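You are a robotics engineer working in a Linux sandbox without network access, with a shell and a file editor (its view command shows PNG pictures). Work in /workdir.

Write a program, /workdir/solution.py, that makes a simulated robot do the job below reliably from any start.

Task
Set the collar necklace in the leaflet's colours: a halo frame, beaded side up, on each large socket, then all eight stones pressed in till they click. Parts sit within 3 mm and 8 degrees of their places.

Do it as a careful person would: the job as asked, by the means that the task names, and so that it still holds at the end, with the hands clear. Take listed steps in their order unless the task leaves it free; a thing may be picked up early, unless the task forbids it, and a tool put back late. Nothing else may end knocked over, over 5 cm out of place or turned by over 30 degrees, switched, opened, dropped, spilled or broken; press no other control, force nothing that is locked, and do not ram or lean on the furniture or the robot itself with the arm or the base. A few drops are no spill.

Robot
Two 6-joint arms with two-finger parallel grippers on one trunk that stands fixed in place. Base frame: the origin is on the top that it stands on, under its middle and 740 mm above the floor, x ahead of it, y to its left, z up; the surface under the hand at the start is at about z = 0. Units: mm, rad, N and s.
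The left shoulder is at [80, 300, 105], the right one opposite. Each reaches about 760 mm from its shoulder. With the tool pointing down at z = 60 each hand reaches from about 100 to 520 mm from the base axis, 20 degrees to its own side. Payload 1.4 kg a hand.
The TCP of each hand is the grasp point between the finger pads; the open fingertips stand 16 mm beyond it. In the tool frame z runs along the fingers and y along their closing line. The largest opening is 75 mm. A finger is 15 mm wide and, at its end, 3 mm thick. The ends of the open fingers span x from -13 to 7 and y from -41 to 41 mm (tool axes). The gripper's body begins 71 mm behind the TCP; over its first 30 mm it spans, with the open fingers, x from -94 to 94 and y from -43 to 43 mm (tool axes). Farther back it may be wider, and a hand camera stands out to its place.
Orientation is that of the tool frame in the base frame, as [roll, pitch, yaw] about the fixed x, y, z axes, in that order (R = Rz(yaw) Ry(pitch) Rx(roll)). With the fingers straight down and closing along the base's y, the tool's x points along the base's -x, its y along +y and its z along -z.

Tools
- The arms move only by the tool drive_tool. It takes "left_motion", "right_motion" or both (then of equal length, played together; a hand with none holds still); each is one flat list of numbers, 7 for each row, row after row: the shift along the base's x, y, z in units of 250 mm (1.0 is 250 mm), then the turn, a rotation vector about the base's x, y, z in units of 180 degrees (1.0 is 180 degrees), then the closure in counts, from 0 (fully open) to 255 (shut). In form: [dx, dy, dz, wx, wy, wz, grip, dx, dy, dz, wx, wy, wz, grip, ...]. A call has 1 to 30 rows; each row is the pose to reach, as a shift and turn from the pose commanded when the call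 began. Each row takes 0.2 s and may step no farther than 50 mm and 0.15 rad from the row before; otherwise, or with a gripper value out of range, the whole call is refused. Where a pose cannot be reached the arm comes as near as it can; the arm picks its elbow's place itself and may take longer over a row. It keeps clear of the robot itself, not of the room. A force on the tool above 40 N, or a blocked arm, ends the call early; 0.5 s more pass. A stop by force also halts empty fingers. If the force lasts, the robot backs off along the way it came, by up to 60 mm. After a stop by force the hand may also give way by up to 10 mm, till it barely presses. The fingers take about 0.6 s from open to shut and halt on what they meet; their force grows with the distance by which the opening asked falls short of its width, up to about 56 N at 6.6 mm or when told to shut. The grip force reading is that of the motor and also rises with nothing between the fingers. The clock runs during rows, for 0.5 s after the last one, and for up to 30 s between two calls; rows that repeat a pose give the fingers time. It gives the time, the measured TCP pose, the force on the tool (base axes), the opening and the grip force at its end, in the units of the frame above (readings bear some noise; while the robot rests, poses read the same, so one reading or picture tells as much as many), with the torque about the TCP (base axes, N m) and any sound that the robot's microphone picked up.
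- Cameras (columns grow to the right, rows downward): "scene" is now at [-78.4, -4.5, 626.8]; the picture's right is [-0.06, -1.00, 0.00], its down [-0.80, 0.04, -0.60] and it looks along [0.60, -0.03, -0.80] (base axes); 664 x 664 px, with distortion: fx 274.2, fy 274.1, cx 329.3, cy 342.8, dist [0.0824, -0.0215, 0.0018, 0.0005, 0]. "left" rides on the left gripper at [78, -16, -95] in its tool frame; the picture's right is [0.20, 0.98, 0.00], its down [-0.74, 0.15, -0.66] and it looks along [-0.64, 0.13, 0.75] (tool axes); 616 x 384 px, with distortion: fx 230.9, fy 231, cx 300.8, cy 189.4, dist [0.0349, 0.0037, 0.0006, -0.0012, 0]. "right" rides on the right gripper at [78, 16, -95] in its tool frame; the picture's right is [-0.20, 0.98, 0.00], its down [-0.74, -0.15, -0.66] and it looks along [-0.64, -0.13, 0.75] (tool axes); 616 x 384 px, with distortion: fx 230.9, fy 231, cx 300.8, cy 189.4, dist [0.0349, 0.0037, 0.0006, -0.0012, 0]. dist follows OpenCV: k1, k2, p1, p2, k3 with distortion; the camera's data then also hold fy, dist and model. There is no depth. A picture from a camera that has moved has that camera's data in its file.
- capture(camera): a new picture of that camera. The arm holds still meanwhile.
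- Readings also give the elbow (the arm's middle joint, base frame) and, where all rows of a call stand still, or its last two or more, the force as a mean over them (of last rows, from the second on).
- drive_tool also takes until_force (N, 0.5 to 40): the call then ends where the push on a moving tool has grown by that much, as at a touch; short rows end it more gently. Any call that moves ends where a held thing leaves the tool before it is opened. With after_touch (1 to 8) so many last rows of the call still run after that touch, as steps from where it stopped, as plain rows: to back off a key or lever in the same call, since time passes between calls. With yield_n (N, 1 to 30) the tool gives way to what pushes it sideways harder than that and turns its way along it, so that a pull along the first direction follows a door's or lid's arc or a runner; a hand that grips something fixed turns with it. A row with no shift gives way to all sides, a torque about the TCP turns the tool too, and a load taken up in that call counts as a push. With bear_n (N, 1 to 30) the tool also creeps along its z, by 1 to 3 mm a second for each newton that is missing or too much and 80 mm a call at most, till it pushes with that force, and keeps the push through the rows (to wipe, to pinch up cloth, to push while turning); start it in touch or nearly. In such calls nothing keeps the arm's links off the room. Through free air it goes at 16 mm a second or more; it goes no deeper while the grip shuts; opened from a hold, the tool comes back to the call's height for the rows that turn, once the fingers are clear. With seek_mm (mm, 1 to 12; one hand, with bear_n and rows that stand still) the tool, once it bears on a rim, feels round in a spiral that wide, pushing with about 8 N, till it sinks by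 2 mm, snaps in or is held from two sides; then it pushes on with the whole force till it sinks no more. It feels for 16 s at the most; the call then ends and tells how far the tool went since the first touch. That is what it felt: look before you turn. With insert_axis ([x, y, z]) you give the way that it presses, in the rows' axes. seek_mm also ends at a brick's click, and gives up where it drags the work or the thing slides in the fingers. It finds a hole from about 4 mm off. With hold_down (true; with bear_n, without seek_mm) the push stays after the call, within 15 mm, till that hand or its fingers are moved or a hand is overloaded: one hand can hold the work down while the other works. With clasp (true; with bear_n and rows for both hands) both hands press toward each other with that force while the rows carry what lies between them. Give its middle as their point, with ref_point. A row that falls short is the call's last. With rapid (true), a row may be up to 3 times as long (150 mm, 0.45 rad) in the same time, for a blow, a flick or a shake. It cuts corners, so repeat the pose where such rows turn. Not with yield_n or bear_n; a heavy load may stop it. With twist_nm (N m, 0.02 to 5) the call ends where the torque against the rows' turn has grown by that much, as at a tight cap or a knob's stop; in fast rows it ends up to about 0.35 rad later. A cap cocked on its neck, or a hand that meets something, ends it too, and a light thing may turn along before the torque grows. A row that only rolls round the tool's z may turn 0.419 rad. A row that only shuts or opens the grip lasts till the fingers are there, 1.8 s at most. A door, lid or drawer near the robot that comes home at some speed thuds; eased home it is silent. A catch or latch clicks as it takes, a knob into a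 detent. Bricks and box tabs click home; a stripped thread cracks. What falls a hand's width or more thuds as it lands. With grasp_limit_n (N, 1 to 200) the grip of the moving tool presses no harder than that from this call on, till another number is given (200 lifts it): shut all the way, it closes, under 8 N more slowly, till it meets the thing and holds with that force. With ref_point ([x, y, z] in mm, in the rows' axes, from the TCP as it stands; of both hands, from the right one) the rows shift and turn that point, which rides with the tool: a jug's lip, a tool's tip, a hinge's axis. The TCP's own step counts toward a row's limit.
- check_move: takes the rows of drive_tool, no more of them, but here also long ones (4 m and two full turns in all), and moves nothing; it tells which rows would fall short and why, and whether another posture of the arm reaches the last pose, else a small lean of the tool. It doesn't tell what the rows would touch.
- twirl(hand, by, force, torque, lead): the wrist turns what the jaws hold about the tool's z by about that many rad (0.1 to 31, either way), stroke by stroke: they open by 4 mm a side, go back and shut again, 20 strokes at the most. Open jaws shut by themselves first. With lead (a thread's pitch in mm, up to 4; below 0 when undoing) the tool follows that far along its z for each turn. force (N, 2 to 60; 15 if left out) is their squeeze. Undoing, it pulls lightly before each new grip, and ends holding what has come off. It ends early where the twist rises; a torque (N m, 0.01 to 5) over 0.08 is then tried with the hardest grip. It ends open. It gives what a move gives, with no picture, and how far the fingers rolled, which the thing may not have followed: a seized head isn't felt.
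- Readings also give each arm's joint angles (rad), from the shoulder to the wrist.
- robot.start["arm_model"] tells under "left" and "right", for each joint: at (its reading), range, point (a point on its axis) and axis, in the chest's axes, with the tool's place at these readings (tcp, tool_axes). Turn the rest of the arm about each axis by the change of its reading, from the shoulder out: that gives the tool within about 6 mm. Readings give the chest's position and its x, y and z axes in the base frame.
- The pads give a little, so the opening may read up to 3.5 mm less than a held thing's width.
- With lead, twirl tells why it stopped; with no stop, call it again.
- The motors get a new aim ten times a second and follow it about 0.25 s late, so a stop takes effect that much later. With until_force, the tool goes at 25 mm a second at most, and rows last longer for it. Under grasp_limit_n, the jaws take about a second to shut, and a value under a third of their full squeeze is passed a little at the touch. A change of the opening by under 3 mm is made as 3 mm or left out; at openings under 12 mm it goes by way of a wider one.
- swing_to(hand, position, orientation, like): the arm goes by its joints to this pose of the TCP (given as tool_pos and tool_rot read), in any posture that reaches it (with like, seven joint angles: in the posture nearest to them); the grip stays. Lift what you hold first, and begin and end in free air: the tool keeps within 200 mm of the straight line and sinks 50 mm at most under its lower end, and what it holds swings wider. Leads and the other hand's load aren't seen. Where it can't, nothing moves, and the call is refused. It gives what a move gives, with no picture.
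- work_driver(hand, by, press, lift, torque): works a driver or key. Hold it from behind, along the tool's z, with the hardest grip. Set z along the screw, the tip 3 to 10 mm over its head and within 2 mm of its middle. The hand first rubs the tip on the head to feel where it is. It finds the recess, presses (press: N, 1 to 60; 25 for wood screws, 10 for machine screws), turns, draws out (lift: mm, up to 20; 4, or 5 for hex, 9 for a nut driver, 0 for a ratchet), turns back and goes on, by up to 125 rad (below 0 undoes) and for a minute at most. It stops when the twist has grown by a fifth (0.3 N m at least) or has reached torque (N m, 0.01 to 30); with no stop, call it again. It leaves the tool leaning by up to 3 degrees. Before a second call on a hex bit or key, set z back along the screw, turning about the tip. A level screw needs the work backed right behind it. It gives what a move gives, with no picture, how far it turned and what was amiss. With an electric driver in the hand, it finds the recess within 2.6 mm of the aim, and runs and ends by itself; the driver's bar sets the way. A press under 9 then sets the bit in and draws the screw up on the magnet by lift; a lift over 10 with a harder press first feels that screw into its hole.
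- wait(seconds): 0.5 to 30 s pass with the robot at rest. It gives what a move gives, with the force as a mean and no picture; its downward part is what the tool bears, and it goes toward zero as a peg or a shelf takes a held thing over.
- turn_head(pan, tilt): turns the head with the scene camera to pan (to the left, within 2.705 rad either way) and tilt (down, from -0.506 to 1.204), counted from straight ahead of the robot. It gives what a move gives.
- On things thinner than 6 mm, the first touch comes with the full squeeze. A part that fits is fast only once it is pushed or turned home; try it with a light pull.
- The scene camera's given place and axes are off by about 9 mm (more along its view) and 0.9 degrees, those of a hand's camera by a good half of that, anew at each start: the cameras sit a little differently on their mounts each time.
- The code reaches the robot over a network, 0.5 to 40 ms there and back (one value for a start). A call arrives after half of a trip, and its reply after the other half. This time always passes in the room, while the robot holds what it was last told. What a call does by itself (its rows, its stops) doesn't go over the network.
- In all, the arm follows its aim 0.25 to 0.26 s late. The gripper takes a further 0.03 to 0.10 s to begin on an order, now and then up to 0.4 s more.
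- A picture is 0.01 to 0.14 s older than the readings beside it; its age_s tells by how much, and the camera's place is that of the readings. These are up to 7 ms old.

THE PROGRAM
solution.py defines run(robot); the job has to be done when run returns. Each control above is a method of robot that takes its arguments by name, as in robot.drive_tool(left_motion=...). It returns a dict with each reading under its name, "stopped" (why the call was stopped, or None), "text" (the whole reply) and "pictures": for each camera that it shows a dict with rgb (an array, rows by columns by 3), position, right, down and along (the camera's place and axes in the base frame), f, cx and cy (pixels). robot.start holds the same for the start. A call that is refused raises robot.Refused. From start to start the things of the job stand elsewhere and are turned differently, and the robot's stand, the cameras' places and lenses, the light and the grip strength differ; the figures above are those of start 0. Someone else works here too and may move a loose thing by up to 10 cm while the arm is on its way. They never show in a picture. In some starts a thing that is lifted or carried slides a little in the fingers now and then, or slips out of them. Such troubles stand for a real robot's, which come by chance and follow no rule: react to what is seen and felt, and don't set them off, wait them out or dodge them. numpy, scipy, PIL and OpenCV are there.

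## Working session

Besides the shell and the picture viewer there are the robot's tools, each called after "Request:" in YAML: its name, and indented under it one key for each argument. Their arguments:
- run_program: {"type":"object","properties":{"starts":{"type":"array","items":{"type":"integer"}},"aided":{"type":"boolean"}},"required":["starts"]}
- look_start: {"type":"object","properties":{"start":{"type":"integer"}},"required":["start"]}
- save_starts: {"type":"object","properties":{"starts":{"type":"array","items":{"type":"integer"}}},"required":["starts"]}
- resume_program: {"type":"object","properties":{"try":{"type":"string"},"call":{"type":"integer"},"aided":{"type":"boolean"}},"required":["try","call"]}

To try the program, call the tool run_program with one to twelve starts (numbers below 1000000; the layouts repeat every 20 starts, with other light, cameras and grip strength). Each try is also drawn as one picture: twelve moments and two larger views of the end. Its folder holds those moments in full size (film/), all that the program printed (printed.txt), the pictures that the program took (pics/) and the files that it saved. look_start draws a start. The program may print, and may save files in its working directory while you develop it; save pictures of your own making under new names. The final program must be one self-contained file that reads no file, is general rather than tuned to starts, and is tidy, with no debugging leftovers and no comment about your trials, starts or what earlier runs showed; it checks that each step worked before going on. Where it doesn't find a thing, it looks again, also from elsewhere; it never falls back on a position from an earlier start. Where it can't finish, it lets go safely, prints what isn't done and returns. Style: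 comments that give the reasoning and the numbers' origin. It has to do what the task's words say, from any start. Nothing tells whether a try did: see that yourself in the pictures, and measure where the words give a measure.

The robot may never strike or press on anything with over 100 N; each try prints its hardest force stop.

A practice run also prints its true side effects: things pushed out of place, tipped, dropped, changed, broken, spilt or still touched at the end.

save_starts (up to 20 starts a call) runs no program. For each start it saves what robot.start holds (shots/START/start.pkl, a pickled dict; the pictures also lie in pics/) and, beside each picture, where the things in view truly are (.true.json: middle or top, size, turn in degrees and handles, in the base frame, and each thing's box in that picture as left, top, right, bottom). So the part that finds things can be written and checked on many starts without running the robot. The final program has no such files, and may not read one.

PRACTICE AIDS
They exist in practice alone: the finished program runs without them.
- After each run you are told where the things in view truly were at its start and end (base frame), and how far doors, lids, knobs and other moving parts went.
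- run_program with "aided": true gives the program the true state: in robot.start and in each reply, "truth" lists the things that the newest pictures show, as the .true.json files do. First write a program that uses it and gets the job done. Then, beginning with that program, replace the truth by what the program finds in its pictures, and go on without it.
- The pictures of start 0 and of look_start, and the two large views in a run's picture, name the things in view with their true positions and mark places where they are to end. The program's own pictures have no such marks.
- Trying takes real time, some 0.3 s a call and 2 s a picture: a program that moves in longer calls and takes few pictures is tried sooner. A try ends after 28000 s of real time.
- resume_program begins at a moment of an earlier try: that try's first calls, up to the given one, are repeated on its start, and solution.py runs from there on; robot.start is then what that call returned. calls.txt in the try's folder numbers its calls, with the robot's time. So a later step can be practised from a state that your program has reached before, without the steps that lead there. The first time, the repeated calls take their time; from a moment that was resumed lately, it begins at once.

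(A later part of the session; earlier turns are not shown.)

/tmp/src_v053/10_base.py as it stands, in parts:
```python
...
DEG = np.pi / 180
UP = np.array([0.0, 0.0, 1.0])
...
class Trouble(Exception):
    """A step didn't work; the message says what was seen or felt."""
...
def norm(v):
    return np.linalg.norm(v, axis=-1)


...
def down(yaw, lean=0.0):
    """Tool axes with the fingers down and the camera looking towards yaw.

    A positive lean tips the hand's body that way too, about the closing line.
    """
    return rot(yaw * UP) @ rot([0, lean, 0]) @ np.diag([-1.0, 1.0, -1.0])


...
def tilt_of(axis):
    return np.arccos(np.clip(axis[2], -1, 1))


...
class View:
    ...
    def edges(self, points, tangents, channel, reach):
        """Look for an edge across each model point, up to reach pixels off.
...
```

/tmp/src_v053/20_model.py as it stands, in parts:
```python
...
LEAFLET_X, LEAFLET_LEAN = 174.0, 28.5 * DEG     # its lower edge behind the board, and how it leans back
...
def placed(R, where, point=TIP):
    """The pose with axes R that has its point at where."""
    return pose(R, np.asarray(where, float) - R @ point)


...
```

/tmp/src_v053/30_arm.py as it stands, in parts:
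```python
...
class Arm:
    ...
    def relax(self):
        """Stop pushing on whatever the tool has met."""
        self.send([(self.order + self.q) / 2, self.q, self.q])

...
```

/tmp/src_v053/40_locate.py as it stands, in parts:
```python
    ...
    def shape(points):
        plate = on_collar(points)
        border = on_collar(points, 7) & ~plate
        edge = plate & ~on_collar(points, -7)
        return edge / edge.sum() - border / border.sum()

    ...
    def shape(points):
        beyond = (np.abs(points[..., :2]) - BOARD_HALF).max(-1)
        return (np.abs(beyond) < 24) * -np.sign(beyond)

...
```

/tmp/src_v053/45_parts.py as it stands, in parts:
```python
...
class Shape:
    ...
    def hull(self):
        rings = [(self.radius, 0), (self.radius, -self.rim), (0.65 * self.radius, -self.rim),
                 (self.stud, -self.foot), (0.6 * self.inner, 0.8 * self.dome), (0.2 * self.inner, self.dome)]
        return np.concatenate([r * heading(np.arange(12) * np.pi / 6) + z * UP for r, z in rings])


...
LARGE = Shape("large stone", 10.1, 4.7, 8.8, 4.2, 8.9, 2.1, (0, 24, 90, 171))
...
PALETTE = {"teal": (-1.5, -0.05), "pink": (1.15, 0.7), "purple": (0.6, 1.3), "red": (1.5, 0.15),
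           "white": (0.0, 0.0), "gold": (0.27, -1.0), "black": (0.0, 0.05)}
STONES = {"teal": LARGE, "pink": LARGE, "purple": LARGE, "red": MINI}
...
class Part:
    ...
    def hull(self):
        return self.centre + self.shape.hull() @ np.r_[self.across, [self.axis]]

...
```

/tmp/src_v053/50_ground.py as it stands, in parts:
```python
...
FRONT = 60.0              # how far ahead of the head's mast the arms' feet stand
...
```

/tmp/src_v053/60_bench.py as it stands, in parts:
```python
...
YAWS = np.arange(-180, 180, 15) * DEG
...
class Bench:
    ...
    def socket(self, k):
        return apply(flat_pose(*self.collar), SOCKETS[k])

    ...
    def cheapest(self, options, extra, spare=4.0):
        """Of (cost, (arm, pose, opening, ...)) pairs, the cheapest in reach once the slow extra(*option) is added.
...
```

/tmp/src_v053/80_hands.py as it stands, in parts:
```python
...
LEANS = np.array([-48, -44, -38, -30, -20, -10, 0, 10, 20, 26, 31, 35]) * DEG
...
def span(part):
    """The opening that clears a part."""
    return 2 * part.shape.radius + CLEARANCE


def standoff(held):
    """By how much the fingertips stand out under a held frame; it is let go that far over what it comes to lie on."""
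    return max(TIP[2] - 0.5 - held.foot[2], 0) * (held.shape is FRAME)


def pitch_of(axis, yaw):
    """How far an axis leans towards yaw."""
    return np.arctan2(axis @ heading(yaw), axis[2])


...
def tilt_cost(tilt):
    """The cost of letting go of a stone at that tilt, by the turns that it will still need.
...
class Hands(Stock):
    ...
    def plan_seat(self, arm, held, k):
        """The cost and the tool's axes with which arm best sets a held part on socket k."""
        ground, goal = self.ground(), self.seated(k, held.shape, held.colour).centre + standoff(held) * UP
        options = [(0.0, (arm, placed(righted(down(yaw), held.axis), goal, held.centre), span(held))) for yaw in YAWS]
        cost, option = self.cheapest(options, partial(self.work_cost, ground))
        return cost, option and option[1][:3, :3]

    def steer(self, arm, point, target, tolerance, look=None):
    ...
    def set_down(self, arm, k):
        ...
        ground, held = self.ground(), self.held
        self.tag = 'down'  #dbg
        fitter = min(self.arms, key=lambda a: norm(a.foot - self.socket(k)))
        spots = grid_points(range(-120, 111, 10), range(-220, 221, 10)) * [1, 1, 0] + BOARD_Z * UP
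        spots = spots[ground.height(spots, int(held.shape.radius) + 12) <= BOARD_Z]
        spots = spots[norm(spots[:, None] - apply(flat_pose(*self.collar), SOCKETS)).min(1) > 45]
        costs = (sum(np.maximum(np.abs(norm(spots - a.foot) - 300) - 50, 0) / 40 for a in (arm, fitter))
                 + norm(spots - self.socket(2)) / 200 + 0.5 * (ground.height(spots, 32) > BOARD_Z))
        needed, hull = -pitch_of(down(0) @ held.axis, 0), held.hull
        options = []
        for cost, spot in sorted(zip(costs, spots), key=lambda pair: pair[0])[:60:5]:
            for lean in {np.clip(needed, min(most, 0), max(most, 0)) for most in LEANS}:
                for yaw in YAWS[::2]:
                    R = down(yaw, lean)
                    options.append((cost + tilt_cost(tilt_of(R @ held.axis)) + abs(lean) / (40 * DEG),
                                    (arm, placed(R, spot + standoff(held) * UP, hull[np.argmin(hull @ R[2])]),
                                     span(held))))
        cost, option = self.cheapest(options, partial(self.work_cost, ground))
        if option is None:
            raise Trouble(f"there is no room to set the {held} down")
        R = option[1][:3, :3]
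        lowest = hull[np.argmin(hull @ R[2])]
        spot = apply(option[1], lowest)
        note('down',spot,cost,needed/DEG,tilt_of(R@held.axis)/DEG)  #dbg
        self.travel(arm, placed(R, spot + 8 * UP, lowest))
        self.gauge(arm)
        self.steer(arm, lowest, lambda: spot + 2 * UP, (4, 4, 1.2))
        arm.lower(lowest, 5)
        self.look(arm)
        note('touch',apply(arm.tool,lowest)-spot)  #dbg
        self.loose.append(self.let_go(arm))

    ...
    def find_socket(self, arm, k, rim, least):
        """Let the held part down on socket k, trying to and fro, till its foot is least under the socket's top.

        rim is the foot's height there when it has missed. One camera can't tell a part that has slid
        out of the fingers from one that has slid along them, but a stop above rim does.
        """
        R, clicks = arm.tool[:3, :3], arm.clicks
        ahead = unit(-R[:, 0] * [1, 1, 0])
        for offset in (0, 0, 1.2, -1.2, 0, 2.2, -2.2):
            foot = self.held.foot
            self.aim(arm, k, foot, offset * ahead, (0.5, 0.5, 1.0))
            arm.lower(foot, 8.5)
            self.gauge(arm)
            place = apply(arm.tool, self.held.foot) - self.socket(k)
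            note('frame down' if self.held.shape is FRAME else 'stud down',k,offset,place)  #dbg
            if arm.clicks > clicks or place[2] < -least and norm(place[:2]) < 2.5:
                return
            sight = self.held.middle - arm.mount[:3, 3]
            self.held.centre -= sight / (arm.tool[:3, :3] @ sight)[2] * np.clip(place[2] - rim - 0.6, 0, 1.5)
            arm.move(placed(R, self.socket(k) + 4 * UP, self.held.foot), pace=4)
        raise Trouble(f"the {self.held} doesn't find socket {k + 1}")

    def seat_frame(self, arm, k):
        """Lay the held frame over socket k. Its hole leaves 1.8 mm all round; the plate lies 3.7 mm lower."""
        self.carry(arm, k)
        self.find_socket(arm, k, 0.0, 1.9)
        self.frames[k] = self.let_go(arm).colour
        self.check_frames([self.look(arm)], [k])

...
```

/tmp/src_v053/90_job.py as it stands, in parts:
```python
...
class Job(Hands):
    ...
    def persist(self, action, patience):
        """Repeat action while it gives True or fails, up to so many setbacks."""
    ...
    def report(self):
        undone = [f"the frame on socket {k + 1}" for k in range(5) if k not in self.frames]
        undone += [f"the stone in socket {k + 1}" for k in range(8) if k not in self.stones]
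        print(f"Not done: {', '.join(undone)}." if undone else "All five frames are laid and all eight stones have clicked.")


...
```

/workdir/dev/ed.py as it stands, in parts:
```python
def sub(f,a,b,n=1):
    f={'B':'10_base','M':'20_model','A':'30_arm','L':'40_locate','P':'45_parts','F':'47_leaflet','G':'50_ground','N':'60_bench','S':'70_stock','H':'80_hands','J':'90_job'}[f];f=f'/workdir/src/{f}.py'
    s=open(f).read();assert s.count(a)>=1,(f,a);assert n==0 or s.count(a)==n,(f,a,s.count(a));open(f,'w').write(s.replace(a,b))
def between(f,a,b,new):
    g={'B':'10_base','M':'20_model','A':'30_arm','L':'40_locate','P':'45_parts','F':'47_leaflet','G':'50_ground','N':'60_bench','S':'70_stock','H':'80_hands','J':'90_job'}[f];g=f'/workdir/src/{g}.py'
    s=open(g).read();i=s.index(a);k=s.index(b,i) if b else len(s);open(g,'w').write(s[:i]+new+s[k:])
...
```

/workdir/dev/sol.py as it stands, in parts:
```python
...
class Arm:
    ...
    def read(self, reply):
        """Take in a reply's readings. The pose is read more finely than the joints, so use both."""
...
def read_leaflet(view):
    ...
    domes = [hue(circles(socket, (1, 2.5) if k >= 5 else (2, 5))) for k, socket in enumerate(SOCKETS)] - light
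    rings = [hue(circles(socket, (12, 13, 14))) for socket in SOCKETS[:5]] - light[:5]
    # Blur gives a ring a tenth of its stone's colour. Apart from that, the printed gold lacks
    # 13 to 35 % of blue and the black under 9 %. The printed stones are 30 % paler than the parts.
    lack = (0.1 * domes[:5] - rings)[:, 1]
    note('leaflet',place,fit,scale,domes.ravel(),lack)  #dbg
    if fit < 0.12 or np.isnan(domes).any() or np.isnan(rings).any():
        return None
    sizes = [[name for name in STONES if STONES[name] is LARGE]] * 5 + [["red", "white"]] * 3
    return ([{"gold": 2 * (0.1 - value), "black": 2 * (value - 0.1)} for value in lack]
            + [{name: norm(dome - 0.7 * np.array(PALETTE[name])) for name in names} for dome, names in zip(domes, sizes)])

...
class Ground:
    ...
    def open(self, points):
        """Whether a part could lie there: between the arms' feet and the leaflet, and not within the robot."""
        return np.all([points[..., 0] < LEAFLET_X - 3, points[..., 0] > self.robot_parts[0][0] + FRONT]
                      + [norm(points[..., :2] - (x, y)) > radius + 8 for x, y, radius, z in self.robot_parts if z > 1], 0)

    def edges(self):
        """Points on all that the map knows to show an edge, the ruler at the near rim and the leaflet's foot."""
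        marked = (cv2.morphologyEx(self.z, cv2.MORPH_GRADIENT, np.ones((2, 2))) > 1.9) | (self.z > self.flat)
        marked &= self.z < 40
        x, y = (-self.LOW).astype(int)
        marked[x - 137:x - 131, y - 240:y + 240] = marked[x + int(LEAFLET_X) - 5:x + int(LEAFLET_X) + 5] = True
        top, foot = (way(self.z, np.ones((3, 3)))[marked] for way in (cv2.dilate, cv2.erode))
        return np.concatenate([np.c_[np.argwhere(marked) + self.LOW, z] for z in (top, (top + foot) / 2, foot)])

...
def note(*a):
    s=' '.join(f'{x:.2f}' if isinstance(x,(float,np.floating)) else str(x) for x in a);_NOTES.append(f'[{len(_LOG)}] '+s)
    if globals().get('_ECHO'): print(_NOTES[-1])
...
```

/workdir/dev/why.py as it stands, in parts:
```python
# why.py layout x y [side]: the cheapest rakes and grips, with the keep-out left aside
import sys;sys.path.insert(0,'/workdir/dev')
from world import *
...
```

```bash
cd /workdir && cat src/90_job.py dev/tail.py
```

```text
# ------------------------------------------------------------------- the job

TRIES = 16            # grips on parts of one colour without filling a socket; an overturned stone takes four
SETBACKS = 40


class Job(Hands):
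    """Deciding what to do next."""

    def __init__(self, robot):
        super().__init__(robot)
        self.colours = None       # of the frames and of the stones, from the leaflet
        self.tries = Counter()    # by colour, since a socket was last filled with it
        self.presses = Counter()  # by socket, since a stone was last taken out of it
        self.unfound = 0          # how many parts the last search left missing
        self.checked = set()      # the sockets that have had their last look
        self.stuck = 0            # tries at setting down what the hand holds

    def wanted(self):
        """The sockets to fill, with their colours; for stones only once no frame is left to be laid."""
        frames = [(k, colour) for k, colour in enumerate(self.colours[0]) if k not in self.frames]
        stones = [(k, colour) for k, colour in enumerate(self.colours[1])
                  if k not in self.stones and (k >= 5 or k in self.frames)]
        frames, stones = ([(k, colour) for k, colour in places if self.tries[colour] < TRIES]
                          for places in (frames, stones))
        return frames or stones

    def socket_under(self, part):
        """The empty socket of its colour in which a loose part stands already, if there is one."""
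        done, colours = (self.frames, self.colours[0]) if part.shape is FRAME else (self.stones, self.colours[1])
        for k, colour in enumerate(colours):
            if k not in done and colour == part.colour and (part.shape is not LARGE or k in self.frames):
                off = part.centre - self.seated(k, part.shape, colour).centre
                height, tilt = (1.2, 6) if part.shape is FRAME else (3.0, 15)
                if norm(off[:2]) < 2.3 and abs(off[2]) < height and tilt_of(part.axis) < tilt * DEG:
                    return k
        return None

    def in_the_way(self, part):
        """Whether a part lies where another one, or the fingers round it, must go."""
        if self.socket_under(part) is not None:
            return False
        return any(norm((part.centre - self.socket(k))[:2]) < part.shape.radius + (12 if k in self.frames or k >= 5 else 22)
                   for k in range(8) if k not in self.stones)

    def next_task(self):
        """The part to take next and its socket, which is None if it is only to be moved or turned over."""
        for part in self.loose:
            if self.tries[part.colour] < TRIES and (part.colour is None or self.in_the_way(part)):
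                return part, None
        # Parts of one colour go to their sockets without crossing over; what has failed often waits.
        wanted = self.wanted()
        costs = np.reshape([[norm(p.centre - self.socket(k)) ** 2 + 1e7 * (p.colour != colour) for p in self.loose]
                            for k, colour in wanted], (len(wanted), len(self.loose)))
        tasks = [(self.loose[column], wanted[row][0]) for row, column in zip(*linear_sum_assignment(costs))
                 if costs[row, column] < 1e7]
        return min(tasks, default=(None, None),
                   key=lambda task: self.tries[task[0].colour] // 8 + self.failures_at(task[0]) // 2)

    def failures_at(self, part):
        return sum(norm(T[:2, 3] - part.centre[:2]) < 40 for _, T in self.failures)

    def handle(self, part, k):
        """Take a part one step on: to its socket if one grip does it, else upright to a handy spot."""
        self.last_seen = part.centre
        if not on_post(part):
            found = self.inspect(part)
            self.loose.remove(part)
            if found is None:
                raise Trouble(f"the {part} isn't where it was")
            self.loose.append(found)
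            if found.colour != part.colour:
                return
            part = found
        note('== handle',part,part.centre,tilt_of(part.axis)/DEG,'->',k)  #dbg
        under = self.socket_under(part)
        if under is not None:
            if part.shape is FRAME or self.clicked.get(under):
                self.loose.remove(part)
                (self.frames if part.shape is FRAME else self.stones)[under] = part.colour
                return
            self.presses[under] = (self.presses[under] + 1) % 3
            if self.presses[under]:
                return self.press_home(part, under)
            k = None
        if k is not None and tilt_of(part.axis) < 8 * DEG:
            seats = {}

            def seating(arm, yaw, lean):
                if abs(lean) > (11 if part.shape is FRAME else 21) * DEG:
                    return np.inf
                if (arm, lean) not in seats:
                    axis = down(0, lean)[2]
                    held = replace(part, axis=axis, centre=TIP + [1.7, 0, -1.4] + axis * part.shape.rim / 2)
                    seats[arm, lean] = self.plan_seat(arm, held, k)[0]
                return seats[arm, lean]

            cost, grip = self.plan_grip(part, seating)
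            if cost < 9:
                self.pick(part, grip)
                return (self.seat_frame if part.shape is FRAME else self.seat_stone)(grip.arm, k)

        def righting(arm, yaw, lean):
            needed = wrapped(lean - pitch_of(part.axis, yaw))
            return min(tilt_cost(last - needed) + abs(last) / (25 * DEG)
                       for last in (0, np.clip(needed, LEANS[1], LEANS[-2]), np.clip(needed, LEANS[0], LEANS[-1])))

        cost, grip = self.plan_grip(part, righting)
        # Wedged between a wall and the arm's own foot, a part has to be pushed into the open first.
        cost -= 0.6 * tilt_cost(tilt_of(part.axis))
        if cost > 7.5:
            effort, push = self.plan_rake(part)
            note('rake?',effort,cost)  #dbg
            if effort < cost + 5:
                return self.rake(part, *push)
        if grip is None:
            self.attempt = None, pose(p=part.centre)
            self.tries[part.colour] += 3
            raise Trouble(f"no hand can get at the {part}")
        self.pick(part, grip)
        self.set_down(grip.arm, 2 if k is None else k)

    def unload(self):
        """Set down what a setback has left in the hand; failing that, let go of it just over the ground."""
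        arm = self.out[0]
        self.last_seen = apply(arm.tool, self.held.centre)
        self.stuck += 1
        if not arm.empty and self.stuck < 3:
            self.set_down(arm, 2)
        else:
            if not arm.empty and self.stuck < 4:
                hull = self.held.moved(arm.tool).hull
                arm.move(shifted(arm.tool, min(self.ground().depth(hull) + 2, 0) * UP), pace=5)
            self.let_go(arm)
        self.stuck = 0

    def look_over(self):
        """Check the finished sockets. A stone that doesn't show there counts as missing again."""
        sockets = sorted(set(self.stones) - self.checked)
        self.checked.update(sockets)
        self.tag = 'check'  #dbg
        views, ground = self.survey([self.socket(k) for k in sockets]), Ground(self.collar, [])
        for k in sockets:
            stone = self.seated(k, LARGE if k < 5 else MINI, self.stones[k])
            found = recognise_stone(views, stone.middle, ground)
            note('check',k,found and (str(found),found.centre-stone.centre,round(tilt_of(found.axis)/DEG),round(float(found.score),2)))  #dbg
            if not (found and found.colour == stone.colour and found.score > 0.1 and norm(found.centre - stone.centre) < 3):
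                print(f"The {stone} doesn't show in socket {k + 1}.")
                self.last_seen = stone.centre
                del self.stones[k]

    def step(self):
        """Do the next thing; False once nothing is left that could be done."""
        if self.held:
            self.unload()
        if self.lost:
            self.overview()
        if sum(self.missing.values()) > self.unfound:
            self.take_stock(self.last_seen)
        self.unfound = sum(self.missing.values())
        self.colours = self.colours or self.pattern()
        part, k = self.next_task()
        if part:
            done = len(self.frames) + len(self.stones)
            self.tries[part.colour] += 1
            self.handle(part, k)
            if len(self.frames) + len(self.stones) > done:
                self.tries[part.colour] = 0
        elif self.wanted():
            # What is wanted isn't at hand: search again from other sides, and doubt what no socket wants.
            for colour in {colour for _, colour in self.wanted()}:
                self.tries[colour] += 4
            surplus = Counter(p.colour for p in self.parts) - Counter(sum(self.colours, []))
            self.loose, self.unfound = [p for p in self.loose if p.colour not in surplus], 0
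            raise Trouble("a part is missing")
        elif set(self.stones) - self.checked:
            self.look_over()
        else:
            return False
        return True

    def retire(self):
        """Leave the hands empty and clear of the work."""
        if self.held:
            self.unload()
        for arm in list(self.out):
            self.park(arm)

    def persist(self, action, patience):
        """Repeat action while it gives True or fails, up to so many setbacks."""
        while patience:
            try:
                if not action():
                    return
            except (Trouble, self.robot.Refused, np.linalg.LinAlgError) as trouble:
                print(f"Setback: {trouble}.")
                note('!! ',trouble)  #dbg
                patience -= 1
                self.failures += filter(None, [self.attempt])
                # A part that hasn't been found may be what was in the way.
                self.unfound = 0
                for arm in self.out:
                    arm.relax()

    def report(self):
        undone = [f"the frame on socket {k + 1}" for k in range(5) if k not in self.frames]
        undone += [f"the stone in socket {k + 1}" for k in range(8) if k not in self.stones]
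        print(f"Not done: {', '.join(undone)}." if undone else "All five frames are laid and all eight stones have clicked.")


def run(robot):
    job = Job(robot)
    job.persist(job.step, SETBACKS)
    job.persist(job.retire, 5)
    job.report()

import pickle as _pk, time as _tm, traceback as _tb
np.set_printoptions(precision=2,suppress=True,linewidth=200)
_NOTES=[];_LOG=[];_EV=[]
def note(*a):
    s=' '.join(f'{x:.2f}' if isinstance(x,(float,np.floating)) else str(x) for x in a);_NOTES.append(f'[{len(_LOG)}] '+s)
    if globals().get('_ECHO'): print(_NOTES[-1])
def event(kind,**k):
    import copy
    _EV.append((len(_LOG),kind,copy.deepcopy(k)))
class _Spy:
    def __init__(s,r): s._r=r;s.start=r.start;s.Refused=r.Refused;s.truth=r.start.get('truth')
    def __getattr__(s,n):
        def f(**k):
            r=getattr(s._r,n)(**k);c=dict(r)
            if r.get('pictures'): c['pictures']={h:{**P,'rgb':cv2.imencode('.png',np.asarray(P['rgb']))[1]} for h,P in r['pictures'].items()}
            if r.get('truth'): s.truth=r['truth']
            _LOG.append((n,k,c));return r
        return f
_run=globals().get('run')
def run(robot):
    t=_tm.time()
    try: _run(_Spy(robot))
    except Exception: note(_tb.format_exc());print(_tb.format_exc()[-900:])
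    finally:
        _pk.dump((robot.start,_LOG),open('log.pkl','wb'));open('notes.txt','w').write('\n'.join(_NOTES)+'\n');_pk.dump(_EV,open('ev.pkl','wb'))
        print('calls',len(_LOG),'real s',round(_tm.time()-t),'cpu',round(_tm.process_time()))
```

```bash
cd /workdir && python3 dev/brief.py 053 | cut -c1-420 | sed -n '/start416/,$p' | grep -n '!!\|##\|None\|rake' | cut -c1-400; echo; sed -n '/== handle black frame \[ *20.09 -135/,/== handle black frame \[ *-63/p' runs/053_start415/notes.txt | grep -v 'travel\|steer' | cut -c1-200 | head -70
```

```text
1:## 053_start416
3:97 overturnedM [-107.62 34.59 11.04] 171.00 -> None g13.34(left,20,-48,1.2,2.6,9) h[8.44 -0.4 16.81] SL127[0.74, 0.22] SET [-120. 140. 8.] 14.62 124.04 98.04 SL131[-0.09, -0.55]
4:145 overturnedM [-62.35 119.93 11.04] 171.00 -> None g12.34(left,25,-48,1.2,2.6,9) h[3.81 0.22 15.54] SL176[0.46, 0.61] SET [-120. 170. 8.] 13.33 122.27 96.27 !!193 the overturned mini stone isn't where it was
16:711 overturnedM [-99.81 94.19 11.04] 171.00 -> None g13.85(right,-15,26,1.2,2.2,9) h[-0.77 -0.34 17.08] SET [-90. 90. 8.] 12.25 -144.90 96.90
23:## 053_start417
25:121 pinkL [2.23 79.82 16.9] 0.00 -> None g0.44(right,-10,0,1.2,1.4,9) h[2.02 0.02 13.36] SET [10. 0. 8.] 0.39 -0.27 0.00
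26:169 tealL [-70.25 -28.04 19.2] 0.00 -> None g0.48(right,55,0,1.2,1.4,9) h[1.07 -0.19 13.02] SET [-70. 90. 8.] 0.92 0.95 0.00
27:228 whiteM [-50.84 20.65 18.24] 35.00 -> None g1.89(right,85,0,1.2,2.2,9) h[1.6 0.46 12.57] SL243[0.64, -0.36] SET [50. -10. 8.] 1.84 -34.33 0.00 SL246[-2.55, 0.49]
41:1128 redM [-153.94 -105.35 7.64] 40.56 -> 6 gNone !!1352 no hand can get at the red mini stone
42:1382 redM [-153.98 -104.7 7.87] 38.53 -> 6 gNone !!1608 the right hand ends 22 mm short of its goal; the robot keeps it off itself
44:1694 redM [-153.86 -104.89 7.37] 39.17 -> 6 gNone
48:## 053_start418
50:108 tealL [-60.76 33.5 18.56] 22.70 -> None g1.11(right,15,0,1.2,1.9,9) h[1.75 -0.04 11.62] SET [-70. -90. 8.] 1.30 22.94 0.00
61:594 purpleL [-6.81 -121.29 16.9] 0.00 -> 2 g0.24(right,40,0,1.2,1.4,9) h[1.84 -0.08 12.88] s627[-0.6 -0.31 -2.55] SNAP18 !!640 the pink large stone isn't where it was
66:946 whiteM [84.14 48.15 16.75] 0.00 -> 7 g0.88(right,-75,0,1.2,1.4,9) !!1025 the white mini stone isn't where it was
70:## 053_start419
72:125 pinkL [-58.4 -34.11 18.95] 22.50 -> None g1.13(right,0,0,1.2,1.9,9) h[3.02 0.5 12.67] SET [-70. -90. 8.] 1.38 22.35 0.00
74:214 black frame [20.11 191.11 17.5] 0.00 -> 1 g0.50(left,-60,0,1.2,1.8,9) h[0.02 0.03 13.04] f254[-0.08 0.73 -1.68] f268[-0.17 0.39 -1.69] f278[0.49 0.15 -1.87] f292[-0.44 0.01 -1.65] f302[-0.04 0.08 -1.59] f309[2.35 -0.47 -0.81] SL325[0.22, 0.57] f325[-1.54 0.65 -1.1] !!326 the black frame doesn't find socket 2 SET [-100. 80. 9.27] 1.77 0.27 0.27

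[352] == handle black frame [  20.09 -135.     17.5 ] 0.00 -> 3
[352] grip black frame 0.66 ('right', 55, 0, 1.2, 1.8, 9)
[358] sight [-0.54 -0.16 -0.04] 0.49 0.57
[363] sight [ 0.29 -0.2   0.01] 0.61 0.57
[367] sight [-0.06  0.01 -0.  ] 0.52 0.57
[374] sight [ 0.25 -0.13  0.01] 0.58 0.57
[375] soft 28.80
[375] pinch [ 1.92  0.14 -0.92]
[377] gauge [ 2.82  0.01 12.96] [-0.3   0.01 -0.02] 0.55 w 28.10 free [0.02 0.01 0.01] [0.   0.46 0.  ] 0.55
[379] gauge [ 3.29 -0.03 12.98] [ 0.47 -0.05  0.02] 0.41 w 28.10 free [-0.54 -0.37 -0.14] [0.   2.77 0.  ] 0.49
[382] gauge [ 2.92 -0.13 12.92] [-0.37 -0.1  -0.06] 0.40 w 28.10 free [-0.16 -0.06 -0.03] [0.   2.57 0.  ] 0.46
[396] gauge [ 2.95 -0.52 12.79] [ 0.04 -0.39 -0.13] 0.34 w 28.10 free [-0.15  0.21  0.01] [0.   2.71 0.  ] 0.41
[396] frame down 3 0 [-0.48 -0.82 -1.35]
[409] gauge [ 3.38 -0.05 12.99] [0.42 0.47 0.2 ] 0.40 w 28.10 free [-0.64 -0.35 -0.15] [0.   3.14 0.  ] 0.47
[409] frame down 3 0 [-0.82  0.18 -1.64]
[417] gauge [ 3.34  0.13 13.05] [-0.03  0.18  0.06] 0.39 w 28.10 free [0.01 0.16 0.02] [ 0.   -1.19 -0.  ] 0.41
[417] frame down 3 1.20 [ 1.32  1.5  -1.24]
[421] gauge [ 3.22 -0.58 12.8 ] [-0.12 -0.71 -0.25] 0.35 w 28.10 free [ 0.01 -0.12 -0.01] [0.   0.46 0.  ] 0.36
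[421] frame down 3 -1.20 [-1.22 -1.75 -1.22]
[430] gauge [ 3.07 -0.51 12.81] [-0.15  0.07  0.01] 0.38 w 28.10 free [-0.23  0.05 -0.03] [0.   2.67 0.  ] 0.44
[430] frame down 3 0 [ 0.46  1.12 -1.3 ]
[441] gauge [ 3.23 -0.01 13.  ] [0.16 0.5  0.19] 0.36 w 28.10 free [-0.6  -0.18 -0.12] [0.   2.85 0.  ] 0.38
[441] frame down 3 2.20 [ 0.71  2.32 -1.36]
[453] gauge [ 2.61 -0.07 12.93] [-0.62 -0.06 -0.07] 0.34 w 28.10 free [ 0.18 -0.28  0.01] [0.   2.29 0.  ] 0.43
[453] frame down 3 -2.20 [-0.32 -0.86 -1.4 ]
[454] !!  the black frame doesn't find socket 4
[455] down [ -50.   -100.      9.07] 1.06 -0.11 0.11
[459] gauge [ 2.75 -0.27 12.87] [ 0.14 -0.19 -0.05] 0.33 w 28.10 free [0.21 0.09 0.05] [0.   1.36 0.  ] 0.35
[463] touch [-0.07  0.13  1.36]
[465] eased 28.80 6.60
[474] frame? [ -63.77 -107.1    10.4 ] 0.42 0.57 [ 0.05 -0.01]
[474] == handle black frame [ -63.77 -107.1    10.4 ] 0.00 -> 3
```

```bash
cd /workdir && cat dev/ed.py && for f in src/*.py; do grep -v '#dbg$' $f | awk -v f=$f 'length>120{print f": "length": "$0}'; done; python3 -c "import pyflakes" ; python3 -c "import pycodestyle"; python3 --version
```

```text
def sub(f,a,b,n=1):
    f={'B':'10_base','M':'20_model','A':'30_arm','L':'40_locate','P':'45_parts','F':'47_leaflet','G':'50_ground','N':'60_bench','S':'70_stock','H':'80_hands','J':'90_job'}[f];f=f'/workdir/src/{f}.py'
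    s=open(f).read();assert s.count(a)>=1,(f,a);assert n==0 or s.count(a)==n,(f,a,s.count(a));open(f,'w').write(s.replace(a,b))
def between(f,a,b,new):
    g={'B':'10_base','M':'20_model','A':'30_arm','L':'40_locate','P':'45_parts','F':'47_leaflet','G':'50_ground','N':'60_bench','S':'70_stock','H':'80_hands','J':'90_job'}[f];g=f'/workdir/src/{g}.py'
    s=open(g).read();i=s.index(a);k=s.index(b,i) if b else len(s);open(g,'w').write(s[:i]+new+s[k:])
B,M,A,L,P,F,G,N,S,H,J='BMALPFGNSHJ'
src/30_arm.py: 121:             raise Trouble(f"the {self.side} hand ends {short:.0f} mm short of its goal; {ended or 'something holds it'}")
src/47_leaflet.py: 122:             + [{name: norm(dome - 0.7 * np.array(PALETTE[name])) for name in names} for dome, names in zip(domes, sizes)])
src/50_ground.py: 122:                       + [norm(points[..., :2] - (x, y)) > radius + 8 for x, y, radius, z in self.robot_parts if z > 1], 0)
src/70_stock.py: 122:             misfits = [{name: sum(r[i][name] for r in readings) for name in names} for i, names in enumerate(readings[0])]
src/70_stock.py: 122:             costs = np.reshape([[misfit.get(name, 1e3) - min(misfit.values()) for misfit in misfits] for name in at_hand],
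src/80_hands.py: 122:         options = [(abs(lean) / 8 + 0.6 * (arm not in self.out), (arm, placed(down(yaw, lean * DEG), crown), span(stone)))
src/90_job.py: 124:         return any(norm((part.centre - self.socket(k))[:2]) < part.shape.radius + (12 if k in self.frames or k >= 5 else 22)
src/90_job.py: 124:             if not (found and found.colour == stone.colour and found.score > 0.1 and norm(found.centre - stone.centre) < 3):
src/90_job.py: 125:         print(f"Not done: {', '.join(undone)}." if undone else "All five frames are laid and all eight stones have clicked.")
Python 3.13.15Traceback (most recent call last):
  File "<string>", line 1, in <module>
    import pyflakes
ModuleNotFoundError: No module named 'pyflakes'
Traceback (most recent call last):
  File "<string>", line 1, in <module>
    import pycodestyle
ModuleNotFoundError: No module named 'pycodestyle'
```

```bash
cd /workdir && for i in 10 11 12 13; do echo "--- exp$i"; cat dev/exp$i.py | head -40; done; ls runs | sed 's/_start.*//' | uniq -c | tail -32 | tr '\n' ';'
```

```text
--- exp10
def run(robot):
    job=Job(robot);job.take_stock();job.colours=(['gold','black','gold','black','gold'],['teal','pink','purple','pink','teal','white','red','white'])
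    job.unfound=sum(job.missing.values())
    def hard(p): return -min(norm((p.centre-job.pillars)[:,:2]))
    colour=max(job.loose,key=hard).colour
    ks=[k for k,c in enumerate(job.colours[1]) if c==colour]
    job.wanted=lambda:[(k,colour) for k in ks if k not in job.stones and job.tries[colour]<6]
    job.in_the_way=lambda p:False;job.failures_at=lambda p:2+len(job.failures)
    job.look_over=lambda:job.checked.update(job.stones)
    job.persist(job.step,10);job.persist(job.retire,3);job.report()
--- exp11
def run(robot):
    import pickle
    b=Bench(robot);out=[]
    for a in list(b.out): b.park(a)
    for a in b.arms: a.forget(np.eye(4));a.state*=0
    F=np.array([60,-300,4.])
    def ok(arm,T):
        hub=placed(down(0),np.array([320,-170 if arm.side=='right' else 170,90.]))
        path=[arm.solve(g) for g in (hub,raised(T,60),T)]
        if any(q is None for q in path): return 'ik'
        path=[(arm.q+path[0])/2,path[0],(path[0]+path[1])/2,*path[1:]]
        t=robot.check_move(**arm.rows(path)).get(f"{arm.side} hand would fall short","")
        return None if '5' not in t.split('(')[0] else 'other' if 'other' in t else 'body'
    for arm in b.arms[::-1]:
      for opening in (0,44):
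        arm.set_fingers(opening)
        for yaw,lean,roll in product((-30,0,30,60,90,150,180) if arm.side=='right' else (-20,0,25,180,-150),(-20,0,20,33),(0,-13,-26,-39) if opening==0 else (0,)):
            R=rot(heading(yaw*DEG)*roll*DEG*(1 if abs(yaw)<100 else -1))@down(yaw*DEG,lean*DEG)
            lo,hi,why=60,156,None
            w=ok(arm,placed(R,F+hi*heading(60*DEG)))
            if w: out.append((arm.side,opening,yaw,lean,roll,None,w));continue
            for _ in range(5):
                mid=(lo+hi)/2;w=ok(arm,placed(R,F+mid*heading(60*DEG)))
                if w: lo,why=mid,w
                else: hi=mid
            out.append((arm.side,opening,yaw,lean,roll,hi,why,arm.solve(placed(R,F+hi*heading(60*DEG)))))
    pickle.dump(out,open('chk.pkl','wb'))
--- exp12
def run(robot):
    import pickle
    b=Bench(robot);out=[]
    for a in list(b.out): b.park(a)
    for a in b.arms: a.forget(np.eye(4));a.state*=0
    F=np.array([60,-300,0.])
    def ok(arm,T):
        hub=placed(down(0),np.array([320,-170 if arm.side=='right' else 170,90.]))
        path=[arm.solve(g) for g in (hub,raised(T,60),T)]
        if any(q is None for q in path): return 'ik'
        path=[(arm.q+path[0])/2,path[0],(path[0]+path[1])/2,*path[1:]]
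        t=robot.check_move(**arm.rows(path)).get(f"{arm.side} hand would fall short","")
        return None if '5' not in t.split('(')[0] else 'other' if 'other' in t else 'body'
    def probe(arm,R,bearing,z):
        lo,hi,why=50,178,None
        w=ok(arm,placed(R,F+hi*heading(bearing*DEG)+z*UP))
        if w: return w
        for _ in range(6):
            mid=(lo+hi)/2;w=ok(arm,placed(R,F+mid*heading(bearing*DEG)+z*UP))
            if w: lo,why=mid,w
            else: hi=mid
        return f'{hi:.0f}{why[0] if why else ""}'
    right,left=b.arms[::-1]
    for name,arm,axes in (('R yaw0',right,lambda be:down(0)),('R yaw0 lean20',right,lambda be:down(0,20*DEG)),('R radial lean25',right,lambda be:down(be*DEG,25*DEG)),
                          ('R tang',right,lambda be:down((be-90)*DEG)),('R tang roll',right,lambda be:rot(heading((be-90)*DEG)*-25*DEG)@down((be-90)*DEG)),
                          ('L roll',left,lambda be:rot(heading(0.)*-26*DEG)@down(0)),('L lean',left,lambda be:down(-90*DEG,-30*DEG))):
        for z in (-8,4,14,30):
            note(name,'z',z,*[probe(arm,axes(be),be,z) for be in (0,20,40,50,60,70,80,90)])
--- exp13
def run(robot):
    job=Job(robot);job.overview();rng=np.random.default_rng(1);out=[]
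    for n in range(72):
        arm=job.arms[n//36];s=1 if arm.side=='left' else -1
        T=placed(down(-s*rng.uniform(0,1)),np.array([-40,40*s,68.])+rng.normal(size=3)*[40,40,0])
        if np.isinf(job.strain(arm,T)): continue
        job.travel(arm,T,29)
        arm.move(shifted(arm.tool,-8*UP),pace=5)
        seq=[];rec=lambda k:seq.append((k,arm.q.copy(),arm.order.copy(),arm.reply['time_s'],arm.tool[:3,3]))
        rec('move')
        for k in range(1+n%3):
            arm.trim(TIP,rng.normal(size=3)*[1,1,1.2]);rec('trim')
        arm.send([arm.q]*2);rec('relax')
        if n%2:
            arm.send([arm.order]*8,19,grasp_limit_n=6);rec('close')
        else:
            arm.send([arm.order]*8,0,grasp_limit_n=6);rec('shut')
        arm.set_fingers(29);rec('open')
        out.append(seq)
    _pk.dump(out,open('seq.pkl','wb'))
      6 022;      1 023;      1 024;      2 025;      2 026;      1 027;     10 028;      1 029;      2 030;      2 031;     11 032;      1 033;      1 034;      1 035;     10 036;      1 037;     10 038;      2 039;      1 040;      2 041;      3 042;      2 043;      2 044;      3 045;      1 046;      3 047;      3 048;      1 049;      1 050;      3 051;      3 052;     12 053;
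```

```bash
cd /workdir && grep -h '!!' runs/0{19,22,28,32,36,38,53}_*/notes.txt | sed 's/^\[[0-9]*\] //; s/[0-9.]\+/N/g; s/\(teal\|pink\|purple\|red\|white\|gold\|black\|overturned\) //; s/left\|right/X/' | sort | uniq -c | sort -rn; ls runs/053_start416; tail -5 runs/053_start416/printed.txt
```

```text
     54 !!  the X hand can't reach where it should go
     45 !!  the X hand ends N mm short of its goal; it was held back
     22 !!  the large stone isn't where it was
     19 !!  the X hand stays N mm off its aim
     18 !!  the mini stone isn't where it was
     16 !!  there is no room to set the frame down
     12 !!  the X hand was stopped: stopped in row N (right hand): the arm was blocked (arm near the robot's body); the commanded pose is now the measuone
     12 !!  no hand can get at the mini stone
      8 !!  the X hand meets something N mm over its aim
      8 !!  the X hand has no room at socket N
      5 !!  the frame doesn't find socket N
      4 !!  the frame doesn't lie on socket N
      3 !!  the mini stone isn't between the fingers
      3 !!  the large stone has moved at the touch
      3 !!  the large stone doesn't find socket N
      3 !!  a part is missing
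      2 !!  the mini stone has moved at the touch
      2 !!  the X hand ends N mm short of its goal; stopped in row N (right hand): the force on the tool passed its limit at N N (the readings are from after the stop) (hand on the robot's body); the commanded pose is now the measuone
      1 !!  the mini stone doesn't find socket N
      1 !!  the frame isn't where it was
      1 !!  the X hand was stopped: stopped in row N (right hand): the arm was blocked; the commanded pose is now the measuone
      1 !!  the X hand ends N mm short of its goal; the robot keeps it off itself
      1 !!  the X hand ends N mm short of its goal; stopped in row N (right hand): the arm was blocked (arm near the robot's body); the commanded pose is now the measuone
calls.txt
ev.pkl
film
film.png
log.pkl
notes.txt
pics
printed.txt
solution.py
Setback: the overturned mini stone isn't where it was.
All five frames are laid and all eight stones have clicked.
calls 1035 real s 1324 cpu 187
```

```bash
cd /workdir && cat > /tmp/e1.py <<'EOF'
import sys; sys.path.insert(0,'/workdir/dev')
from ed import *
# --- long lines
sub(A,'''            raise Trouble(f"the {self.side} hand ends {short:.0f} mm short of its goal; {ended or 'something holds it'}")
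''','''            why = ended or "something holds it"
            raise Trouble(f"the {self.side} hand ends {short:.0f} mm short of its goal; {why}")
''')
between(F,'''    sizes = [[name for name in STONES''',None,'''    choices = [[name for name in STONES if STONES[name] is LARGE]] * 5 + [["red", "white"]] * 3
    frames = [{"gold": 2 * (0.1 - value), "black": 2 * (value - 0.1)} for value in lack]
    stones = [{name: norm(dome - 0.7 * np.array(PALETTE[name])) for name in names}
              for dome, names in zip(domes, choices)]
    return frames + stones
''')
between(G,'''        return np.all([points[..., 0] < LEAFLET_X - 3''','''    def edges(self):''','''        between = (points[..., 0] > self.robot_parts[0][0] + FRONT) & (points[..., 0] < LEAFLET_X - 3)
        outside = [norm(points[..., :2] - (x, y)) > radius + 8 for x, y, radius, z in self.robot_parts if z > 1]
        return between & np.all(outside, 0)

''')
sub(S,'''            misfits = [{name: sum(r[i][name] for r in readings) for name in names} for i, names in enumerate(readings[0])]
''','''            misfits = [{name: sum(misfit[name] for misfit in place) for name in place[0]} for place in zip(*readings)]
''')
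sub(S,'''            costs = np.reshape([[misfit.get(name, 1e3) - min(misfit.values()) for misfit in misfits] for name in at_hand],
                               (len(at_hand), len(misfits)))
''','''            costs = [[misfit.get(name, 1e3) - min(misfit.values()) for misfit in misfits] for name in at_hand]
            costs = np.reshape(costs, (len(at_hand), len(misfits)))
''')
sub(H,'''        options = [(abs(lean) / 8 + 0.6 * (arm not in self.out), (arm, placed(down(yaw, lean * DEG), crown), span(stone)))
                   for arm in self.arms for yaw in YAWS for lean in (0, -10, 10)]
''','''        options = [(abs(lean) / 8 + 0.6 * (arm not in self.out),
                    (arm, placed(down(yaw, lean * DEG), crown), span(stone)))
                   for arm in self.arms for yaw in YAWS for lean in (0, -10, 10)]
''')
between(J,'''        return any(norm((part.centre - self.socket(k))[:2])''','''    def next_task''','''        # A frame takes 15 mm round its socket and a stone 10 at most; the opening fingers take some more.
        room = {k: 12 if k in self.frames or k >= 5 else 22 for k in range(8) if k not in self.stones}
        return any(norm((part.centre - self.socket(k))[:2]) < part.shape.radius + room[k] for k in room)

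''')
sub(J,'''            if not (found and found.colour == stone.colour and found.score > 0.1 and norm(found.centre - stone.centre) < 3):
''','''            alike = found and found.colour == stone.colour and found.score > 0.1
            if not alike or norm(found.centre - stone.centre) > 3:
''')
sub(J,'''        print(f"Not done: {', '.join(undone)}." if undone else "All five frames are laid and all eight stones have clicked.")
''','''        if undone:
            print(f"Not done: {', '.join(undone)}.")
        else:
            print("All five frames are laid and all eight stones have clicked.")
''')
# --- persist
between(J,'''    def persist(self''','''    def report(self)''','''    def persist(self, action, patience):
        """Repeat action while it gives True or fails, up to so many setbacks."""
        for setbacks in range(patience):
            try:
                for arm in self.out if setbacks else ():
                    arm.relax()
                while action():
                    pass
                return
            # A fit to a useless picture may end in a numerical error; that is one more reason to look again.
            except (Trouble, self.robot.Refused, ArithmeticError, LookupError, ValueError, cv2.error) as trouble:
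                print(f"Setback: {trouble}.")
                note('!! ',trouble if isinstance(trouble,Trouble) else 'EXC '+_tb.format_exc())  #dbg
                self.failures += filter(None, [self.attempt])
                # A part that hasn't been found may be what was in the way.
                self.unfound = 0

''')
# --- frame found with the fingertips on the plate
sub(H,'''            if arm.clicks > clicks or place[2] < -least and norm(place[:2]) < 2.5:
                return
''','''            off, depth = norm(place[:2]), -place[2]
            # Fingertips that stand out under a frame meet the plate first; then it has to be well centred instead.
            if arm.clicks > clicks or depth > least and off < 2.5 or depth > least - standoff(self.held) and off < 1.3:
                return
''')
sub(H,'''        self.find_socket(arm, k, 0.0, 1.9)''','''        self.find_socket(arm, k, 0.0, 1.9)''')
# --- set down with the middle over the spot
between(H,'''        needed, hull = -pitch_of(down(0) @ held.axis, 0), held.hull
''','''        cost, option = self.cheapest(options, partial(self.work_cost, ground))
        if option is None:
            raise Trouble(f"there is no room''','''        needed, hull = -pitch_of(down(0) @ held.axis, 0), held.hull

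        def sole(R):
            """The point under the part's middle that is level with its lowest one, with the tool's axes R."""
            return held.middle + ((hull - held.middle) @ R[2]).min() * R[2]

        options = []
        for cost, spot in sorted(zip(costs, spots), key=lambda pair: pair[0])[:60:5]:
            for lean in {np.clip(needed, min(most, 0), max(most, 0)) for most in LEANS}:
                for yaw in YAWS[::2]:
                    R = down(yaw, lean)
                    options.append((cost + tilt_cost(tilt_of(R @ held.axis)) + abs(lean) / (40 * DEG),
                                    (arm, placed(R, spot + standoff(held) * UP, sole(R)), span(held))))
''')
sub(H,'''        lowest = hull[np.argmin(hull @ R[2])]
''','''        lowest = sole(R)
''')
sub(H,'''        cost, option = self.cheapest(options, partial(self.work_cost, ground))
        if option is None:
            raise Trouble(f"there is no room''','''        option = self.cheapest(options, partial(self.work_cost, ground))[1]
        if option is None:
            raise Trouble(f"there is no room''')
sub(H,'''        note('down',spot,cost,needed/DEG''','''        note('down',spot,needed/DEG''')
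EOF
python3 /tmp/e1.py && grep -n "standoff" src/80_hands.py
```

```text
28:def standoff(held):
107:        ground, goal = self.ground(), self.seated(k, held.shape, held.colour).centre + standoff(held) * UP
250:                                    (arm, placed(R, spot + standoff(held) * UP, sole(R)), span(held))))
377:            if arm.clicks > clicks or depth > least and off < 2.5 or depth > least - standoff(self.held) and off < 1.3:
```

```bash
cd /workdir && cat > /tmp/e2.py <<'EOF'
import sys; sys.path.insert(0,'/workdir/dev')
from ed import *
sub(H,'''            # Fingertips that stand out under a frame meet the plate first; then it has to be well centred instead.
            if arm.clicks > clicks or depth > least and off < 2.5 or depth > least - standoff(self.held) and off < 1.3:
                return
''','''            # Fingertips that stand out under a frame meet the plate first; then it has to be well centred instead.
            home = depth > least and off < 2.5 or depth > least - 0.7 * standoff(self.held) and off < 1.3
            if home or arm.clicks > clicks:
                return
''')
EOF
python3 /tmp/e2.py
cat > dev/build.py <<'EOF'
import sys,glob,re
parts=[open(f).read().strip('\n') for f in sorted(glob.glob('/workdir/src/*.py'))]
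src=parts[0]+'\n'+'\n\n\n'.join(parts[1:])+'\n'
mode=sys.argv[1] if len(sys.argv)>1 else 'dev'
final=''.join(l for l in src.splitlines(True) if not l.rstrip().endswith('#dbg'))
open('/workdir/dev/final.py','w').write(final)
if mode=='final':
    open('/workdir/solution.py','w').write(final)
else:
    tail=open('/workdir/dev/tail.py').read()
    open('/workdir/dev/sol.py','w').write(src+tail)
    if mode!='lib': open('/workdir/solution.py','w').write(src+(open(mode).read() if mode!='dev' else '')+tail)
EOF
cat > dev/lint.py <<'EOF'
import ast,re,builtins,symtable
s=open('/workdir/dev/final.py').read();t=ast.parse(s)
for i,l in enumerate(s.splitlines(),1):
    if len(l)>120 or l!=l.rstrip(): print('line',i,len(l))
words=re.findall(r'[A-Za-z_]\w*',s)
from collections import Counter
loads=Counter(n.id for n in ast.walk(t) if isinstance(n,ast.Name) and isinstance(n.ctx,ast.Load))
attrs=Counter(n.attr for n in ast.walk(t) if isinstance(n,ast.Attribute) and isinstance(n.ctx,ast.Load))
top=set()
for n in t.body:
    if isinstance(n,(ast.FunctionDef,ast.ClassDef)): top.add(n.name)
    elif isinstance(n,(ast.Import,ast.ImportFrom)): top|={a.asname or a.name for a in n.names}
    else: top|={m.id for m in ast.walk(n) if isinstance(m,ast.Name) and isinstance(m.ctx,ast.Store)}
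print('unused globals',[n for n in top if not loads[n]])
for c in t.body:
    if isinstance(c,ast.ClassDef):
        print(c.name,'unused',[f.name for f in c.body if isinstance(f,ast.FunctionDef) and not attrs[f.name] and not f.name.startswith('__')],
          {n.attr for n in ast.walk(c) if isinstance(n,ast.Attribute) and isinstance(n.ctx,ast.Store) and not attrs[n.attr]})
for f in ast.walk(t):
    if isinstance(f,ast.FunctionDef):
        st={n.id for n in ast.walk(f) if isinstance(n,ast.Name) and isinstance(n.ctx,ast.Store)}|{a.arg for a in f.args.args}
        ld={n.id for n in ast.walk(f) if isinstance(n,ast.Name) and isinstance(n.ctx,ast.Load)}
        if st-ld-{'_','self'}: print(f.name,'unused',st-ld-{'_','self'})
def walk(tb):
    for x in tb.get_symbols():
        if x.is_global() and x.is_referenced() and x.get_name() not in top and not hasattr(builtins,x.get_name()): print('undefined',x.get_name(),tb.get_name())
    for c in tb.get_children(): walk(c)
walk(symtable.symtable(s,'f','exec'))
print(len(s.splitlines()),'lines', [m.start() for m in re.finditer(r'\n{4,}',s)])
EOF
python3 dev/build.py lib && python3 dev/lint.py && grep -n -i "dbg\|note(\|event(\|\.tag\|truth\|\bstarts\?\b\|trial\|earlier run" dev/final.py | cut -c1-150; grep -n "^# ---" dev/final.py
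```

```text
unused globals ['run']
Trouble unused [] set()
View unused ['rays'] set()
Arm unused [] set()
Shape unused [] set()
Part unused [] set()
Patch unused [] set()
Ground unused [] set()
Bench unused [] set()
Stock unused [] set()
Grip unused [] set()
Hands unused [] set()
Job unused [] set()
righting unused {'arm'}
seating unused {'yaw'}
undefined self top
2435 lines []
378:        start = robot.start
379:        model = start["arm_model"][side]
380:        chest = pose(np.transpose(start["chest axes"]), start["chest position"])
389:        self.read(start)
392:        view = View(start["pictures"][side])
404:        self.state[SLACK.start] = -PLAY
492:            # Start from the elbow-up posture, turned towards the goal and rolled to its yaw.
605:        start, end = apply(here, TIP), apply(goal, TIP)
606:        length = max(norm(end - start) / pace, norm(gap(goal, here)[3:]) / 0.08, np.abs(last - first).max() / 0.09)
613:            T, tip = self.true(even)[0], start + share * (end - start)
760:def track(view, carrier, covariance, collar, collar_doubt, reaches, start=None):
770:    T, place = start or (carrier, collar)
818:    start, reaches = None, (5, 3, 2, 1.5)
822:        start = flat_pose(*collar) @ np.linalg.inv(flat_pose(*found)) @ carrier, collar
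824:    T, place, after, counts = track(view, carrier, covariance, collar, collar_doubt, reaches, start)
1480:        pan, tilt = self.robot.start["head pan, tilt"]
2057:        With the far pad of a wide open hand, the hand itself is over the part's goal from the start.
42:# ---------------------------------------------------------------- geometry
102:# ------------------------------------------------------------------ cameras
205:# ------------------------------------------------------- the kit's measures
357:# ---------------------------------------------------------------- the arms
705:# ------------------------------------------------- finding board and collar
841:# ------------------------------------------------------- measuring the parts
1279:# ------------------------------------------------------- reading the leaflet
1329:# ------------------------------------------------------- room for the hands
1413:# ----------------------------------------------------- looking and travelling
1659:# ------------------------------------------------------------- taking stock
1802:# ----------------------------------------------------------- picking and placing
2220:# ------------------------------------------------------------------- the job
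```

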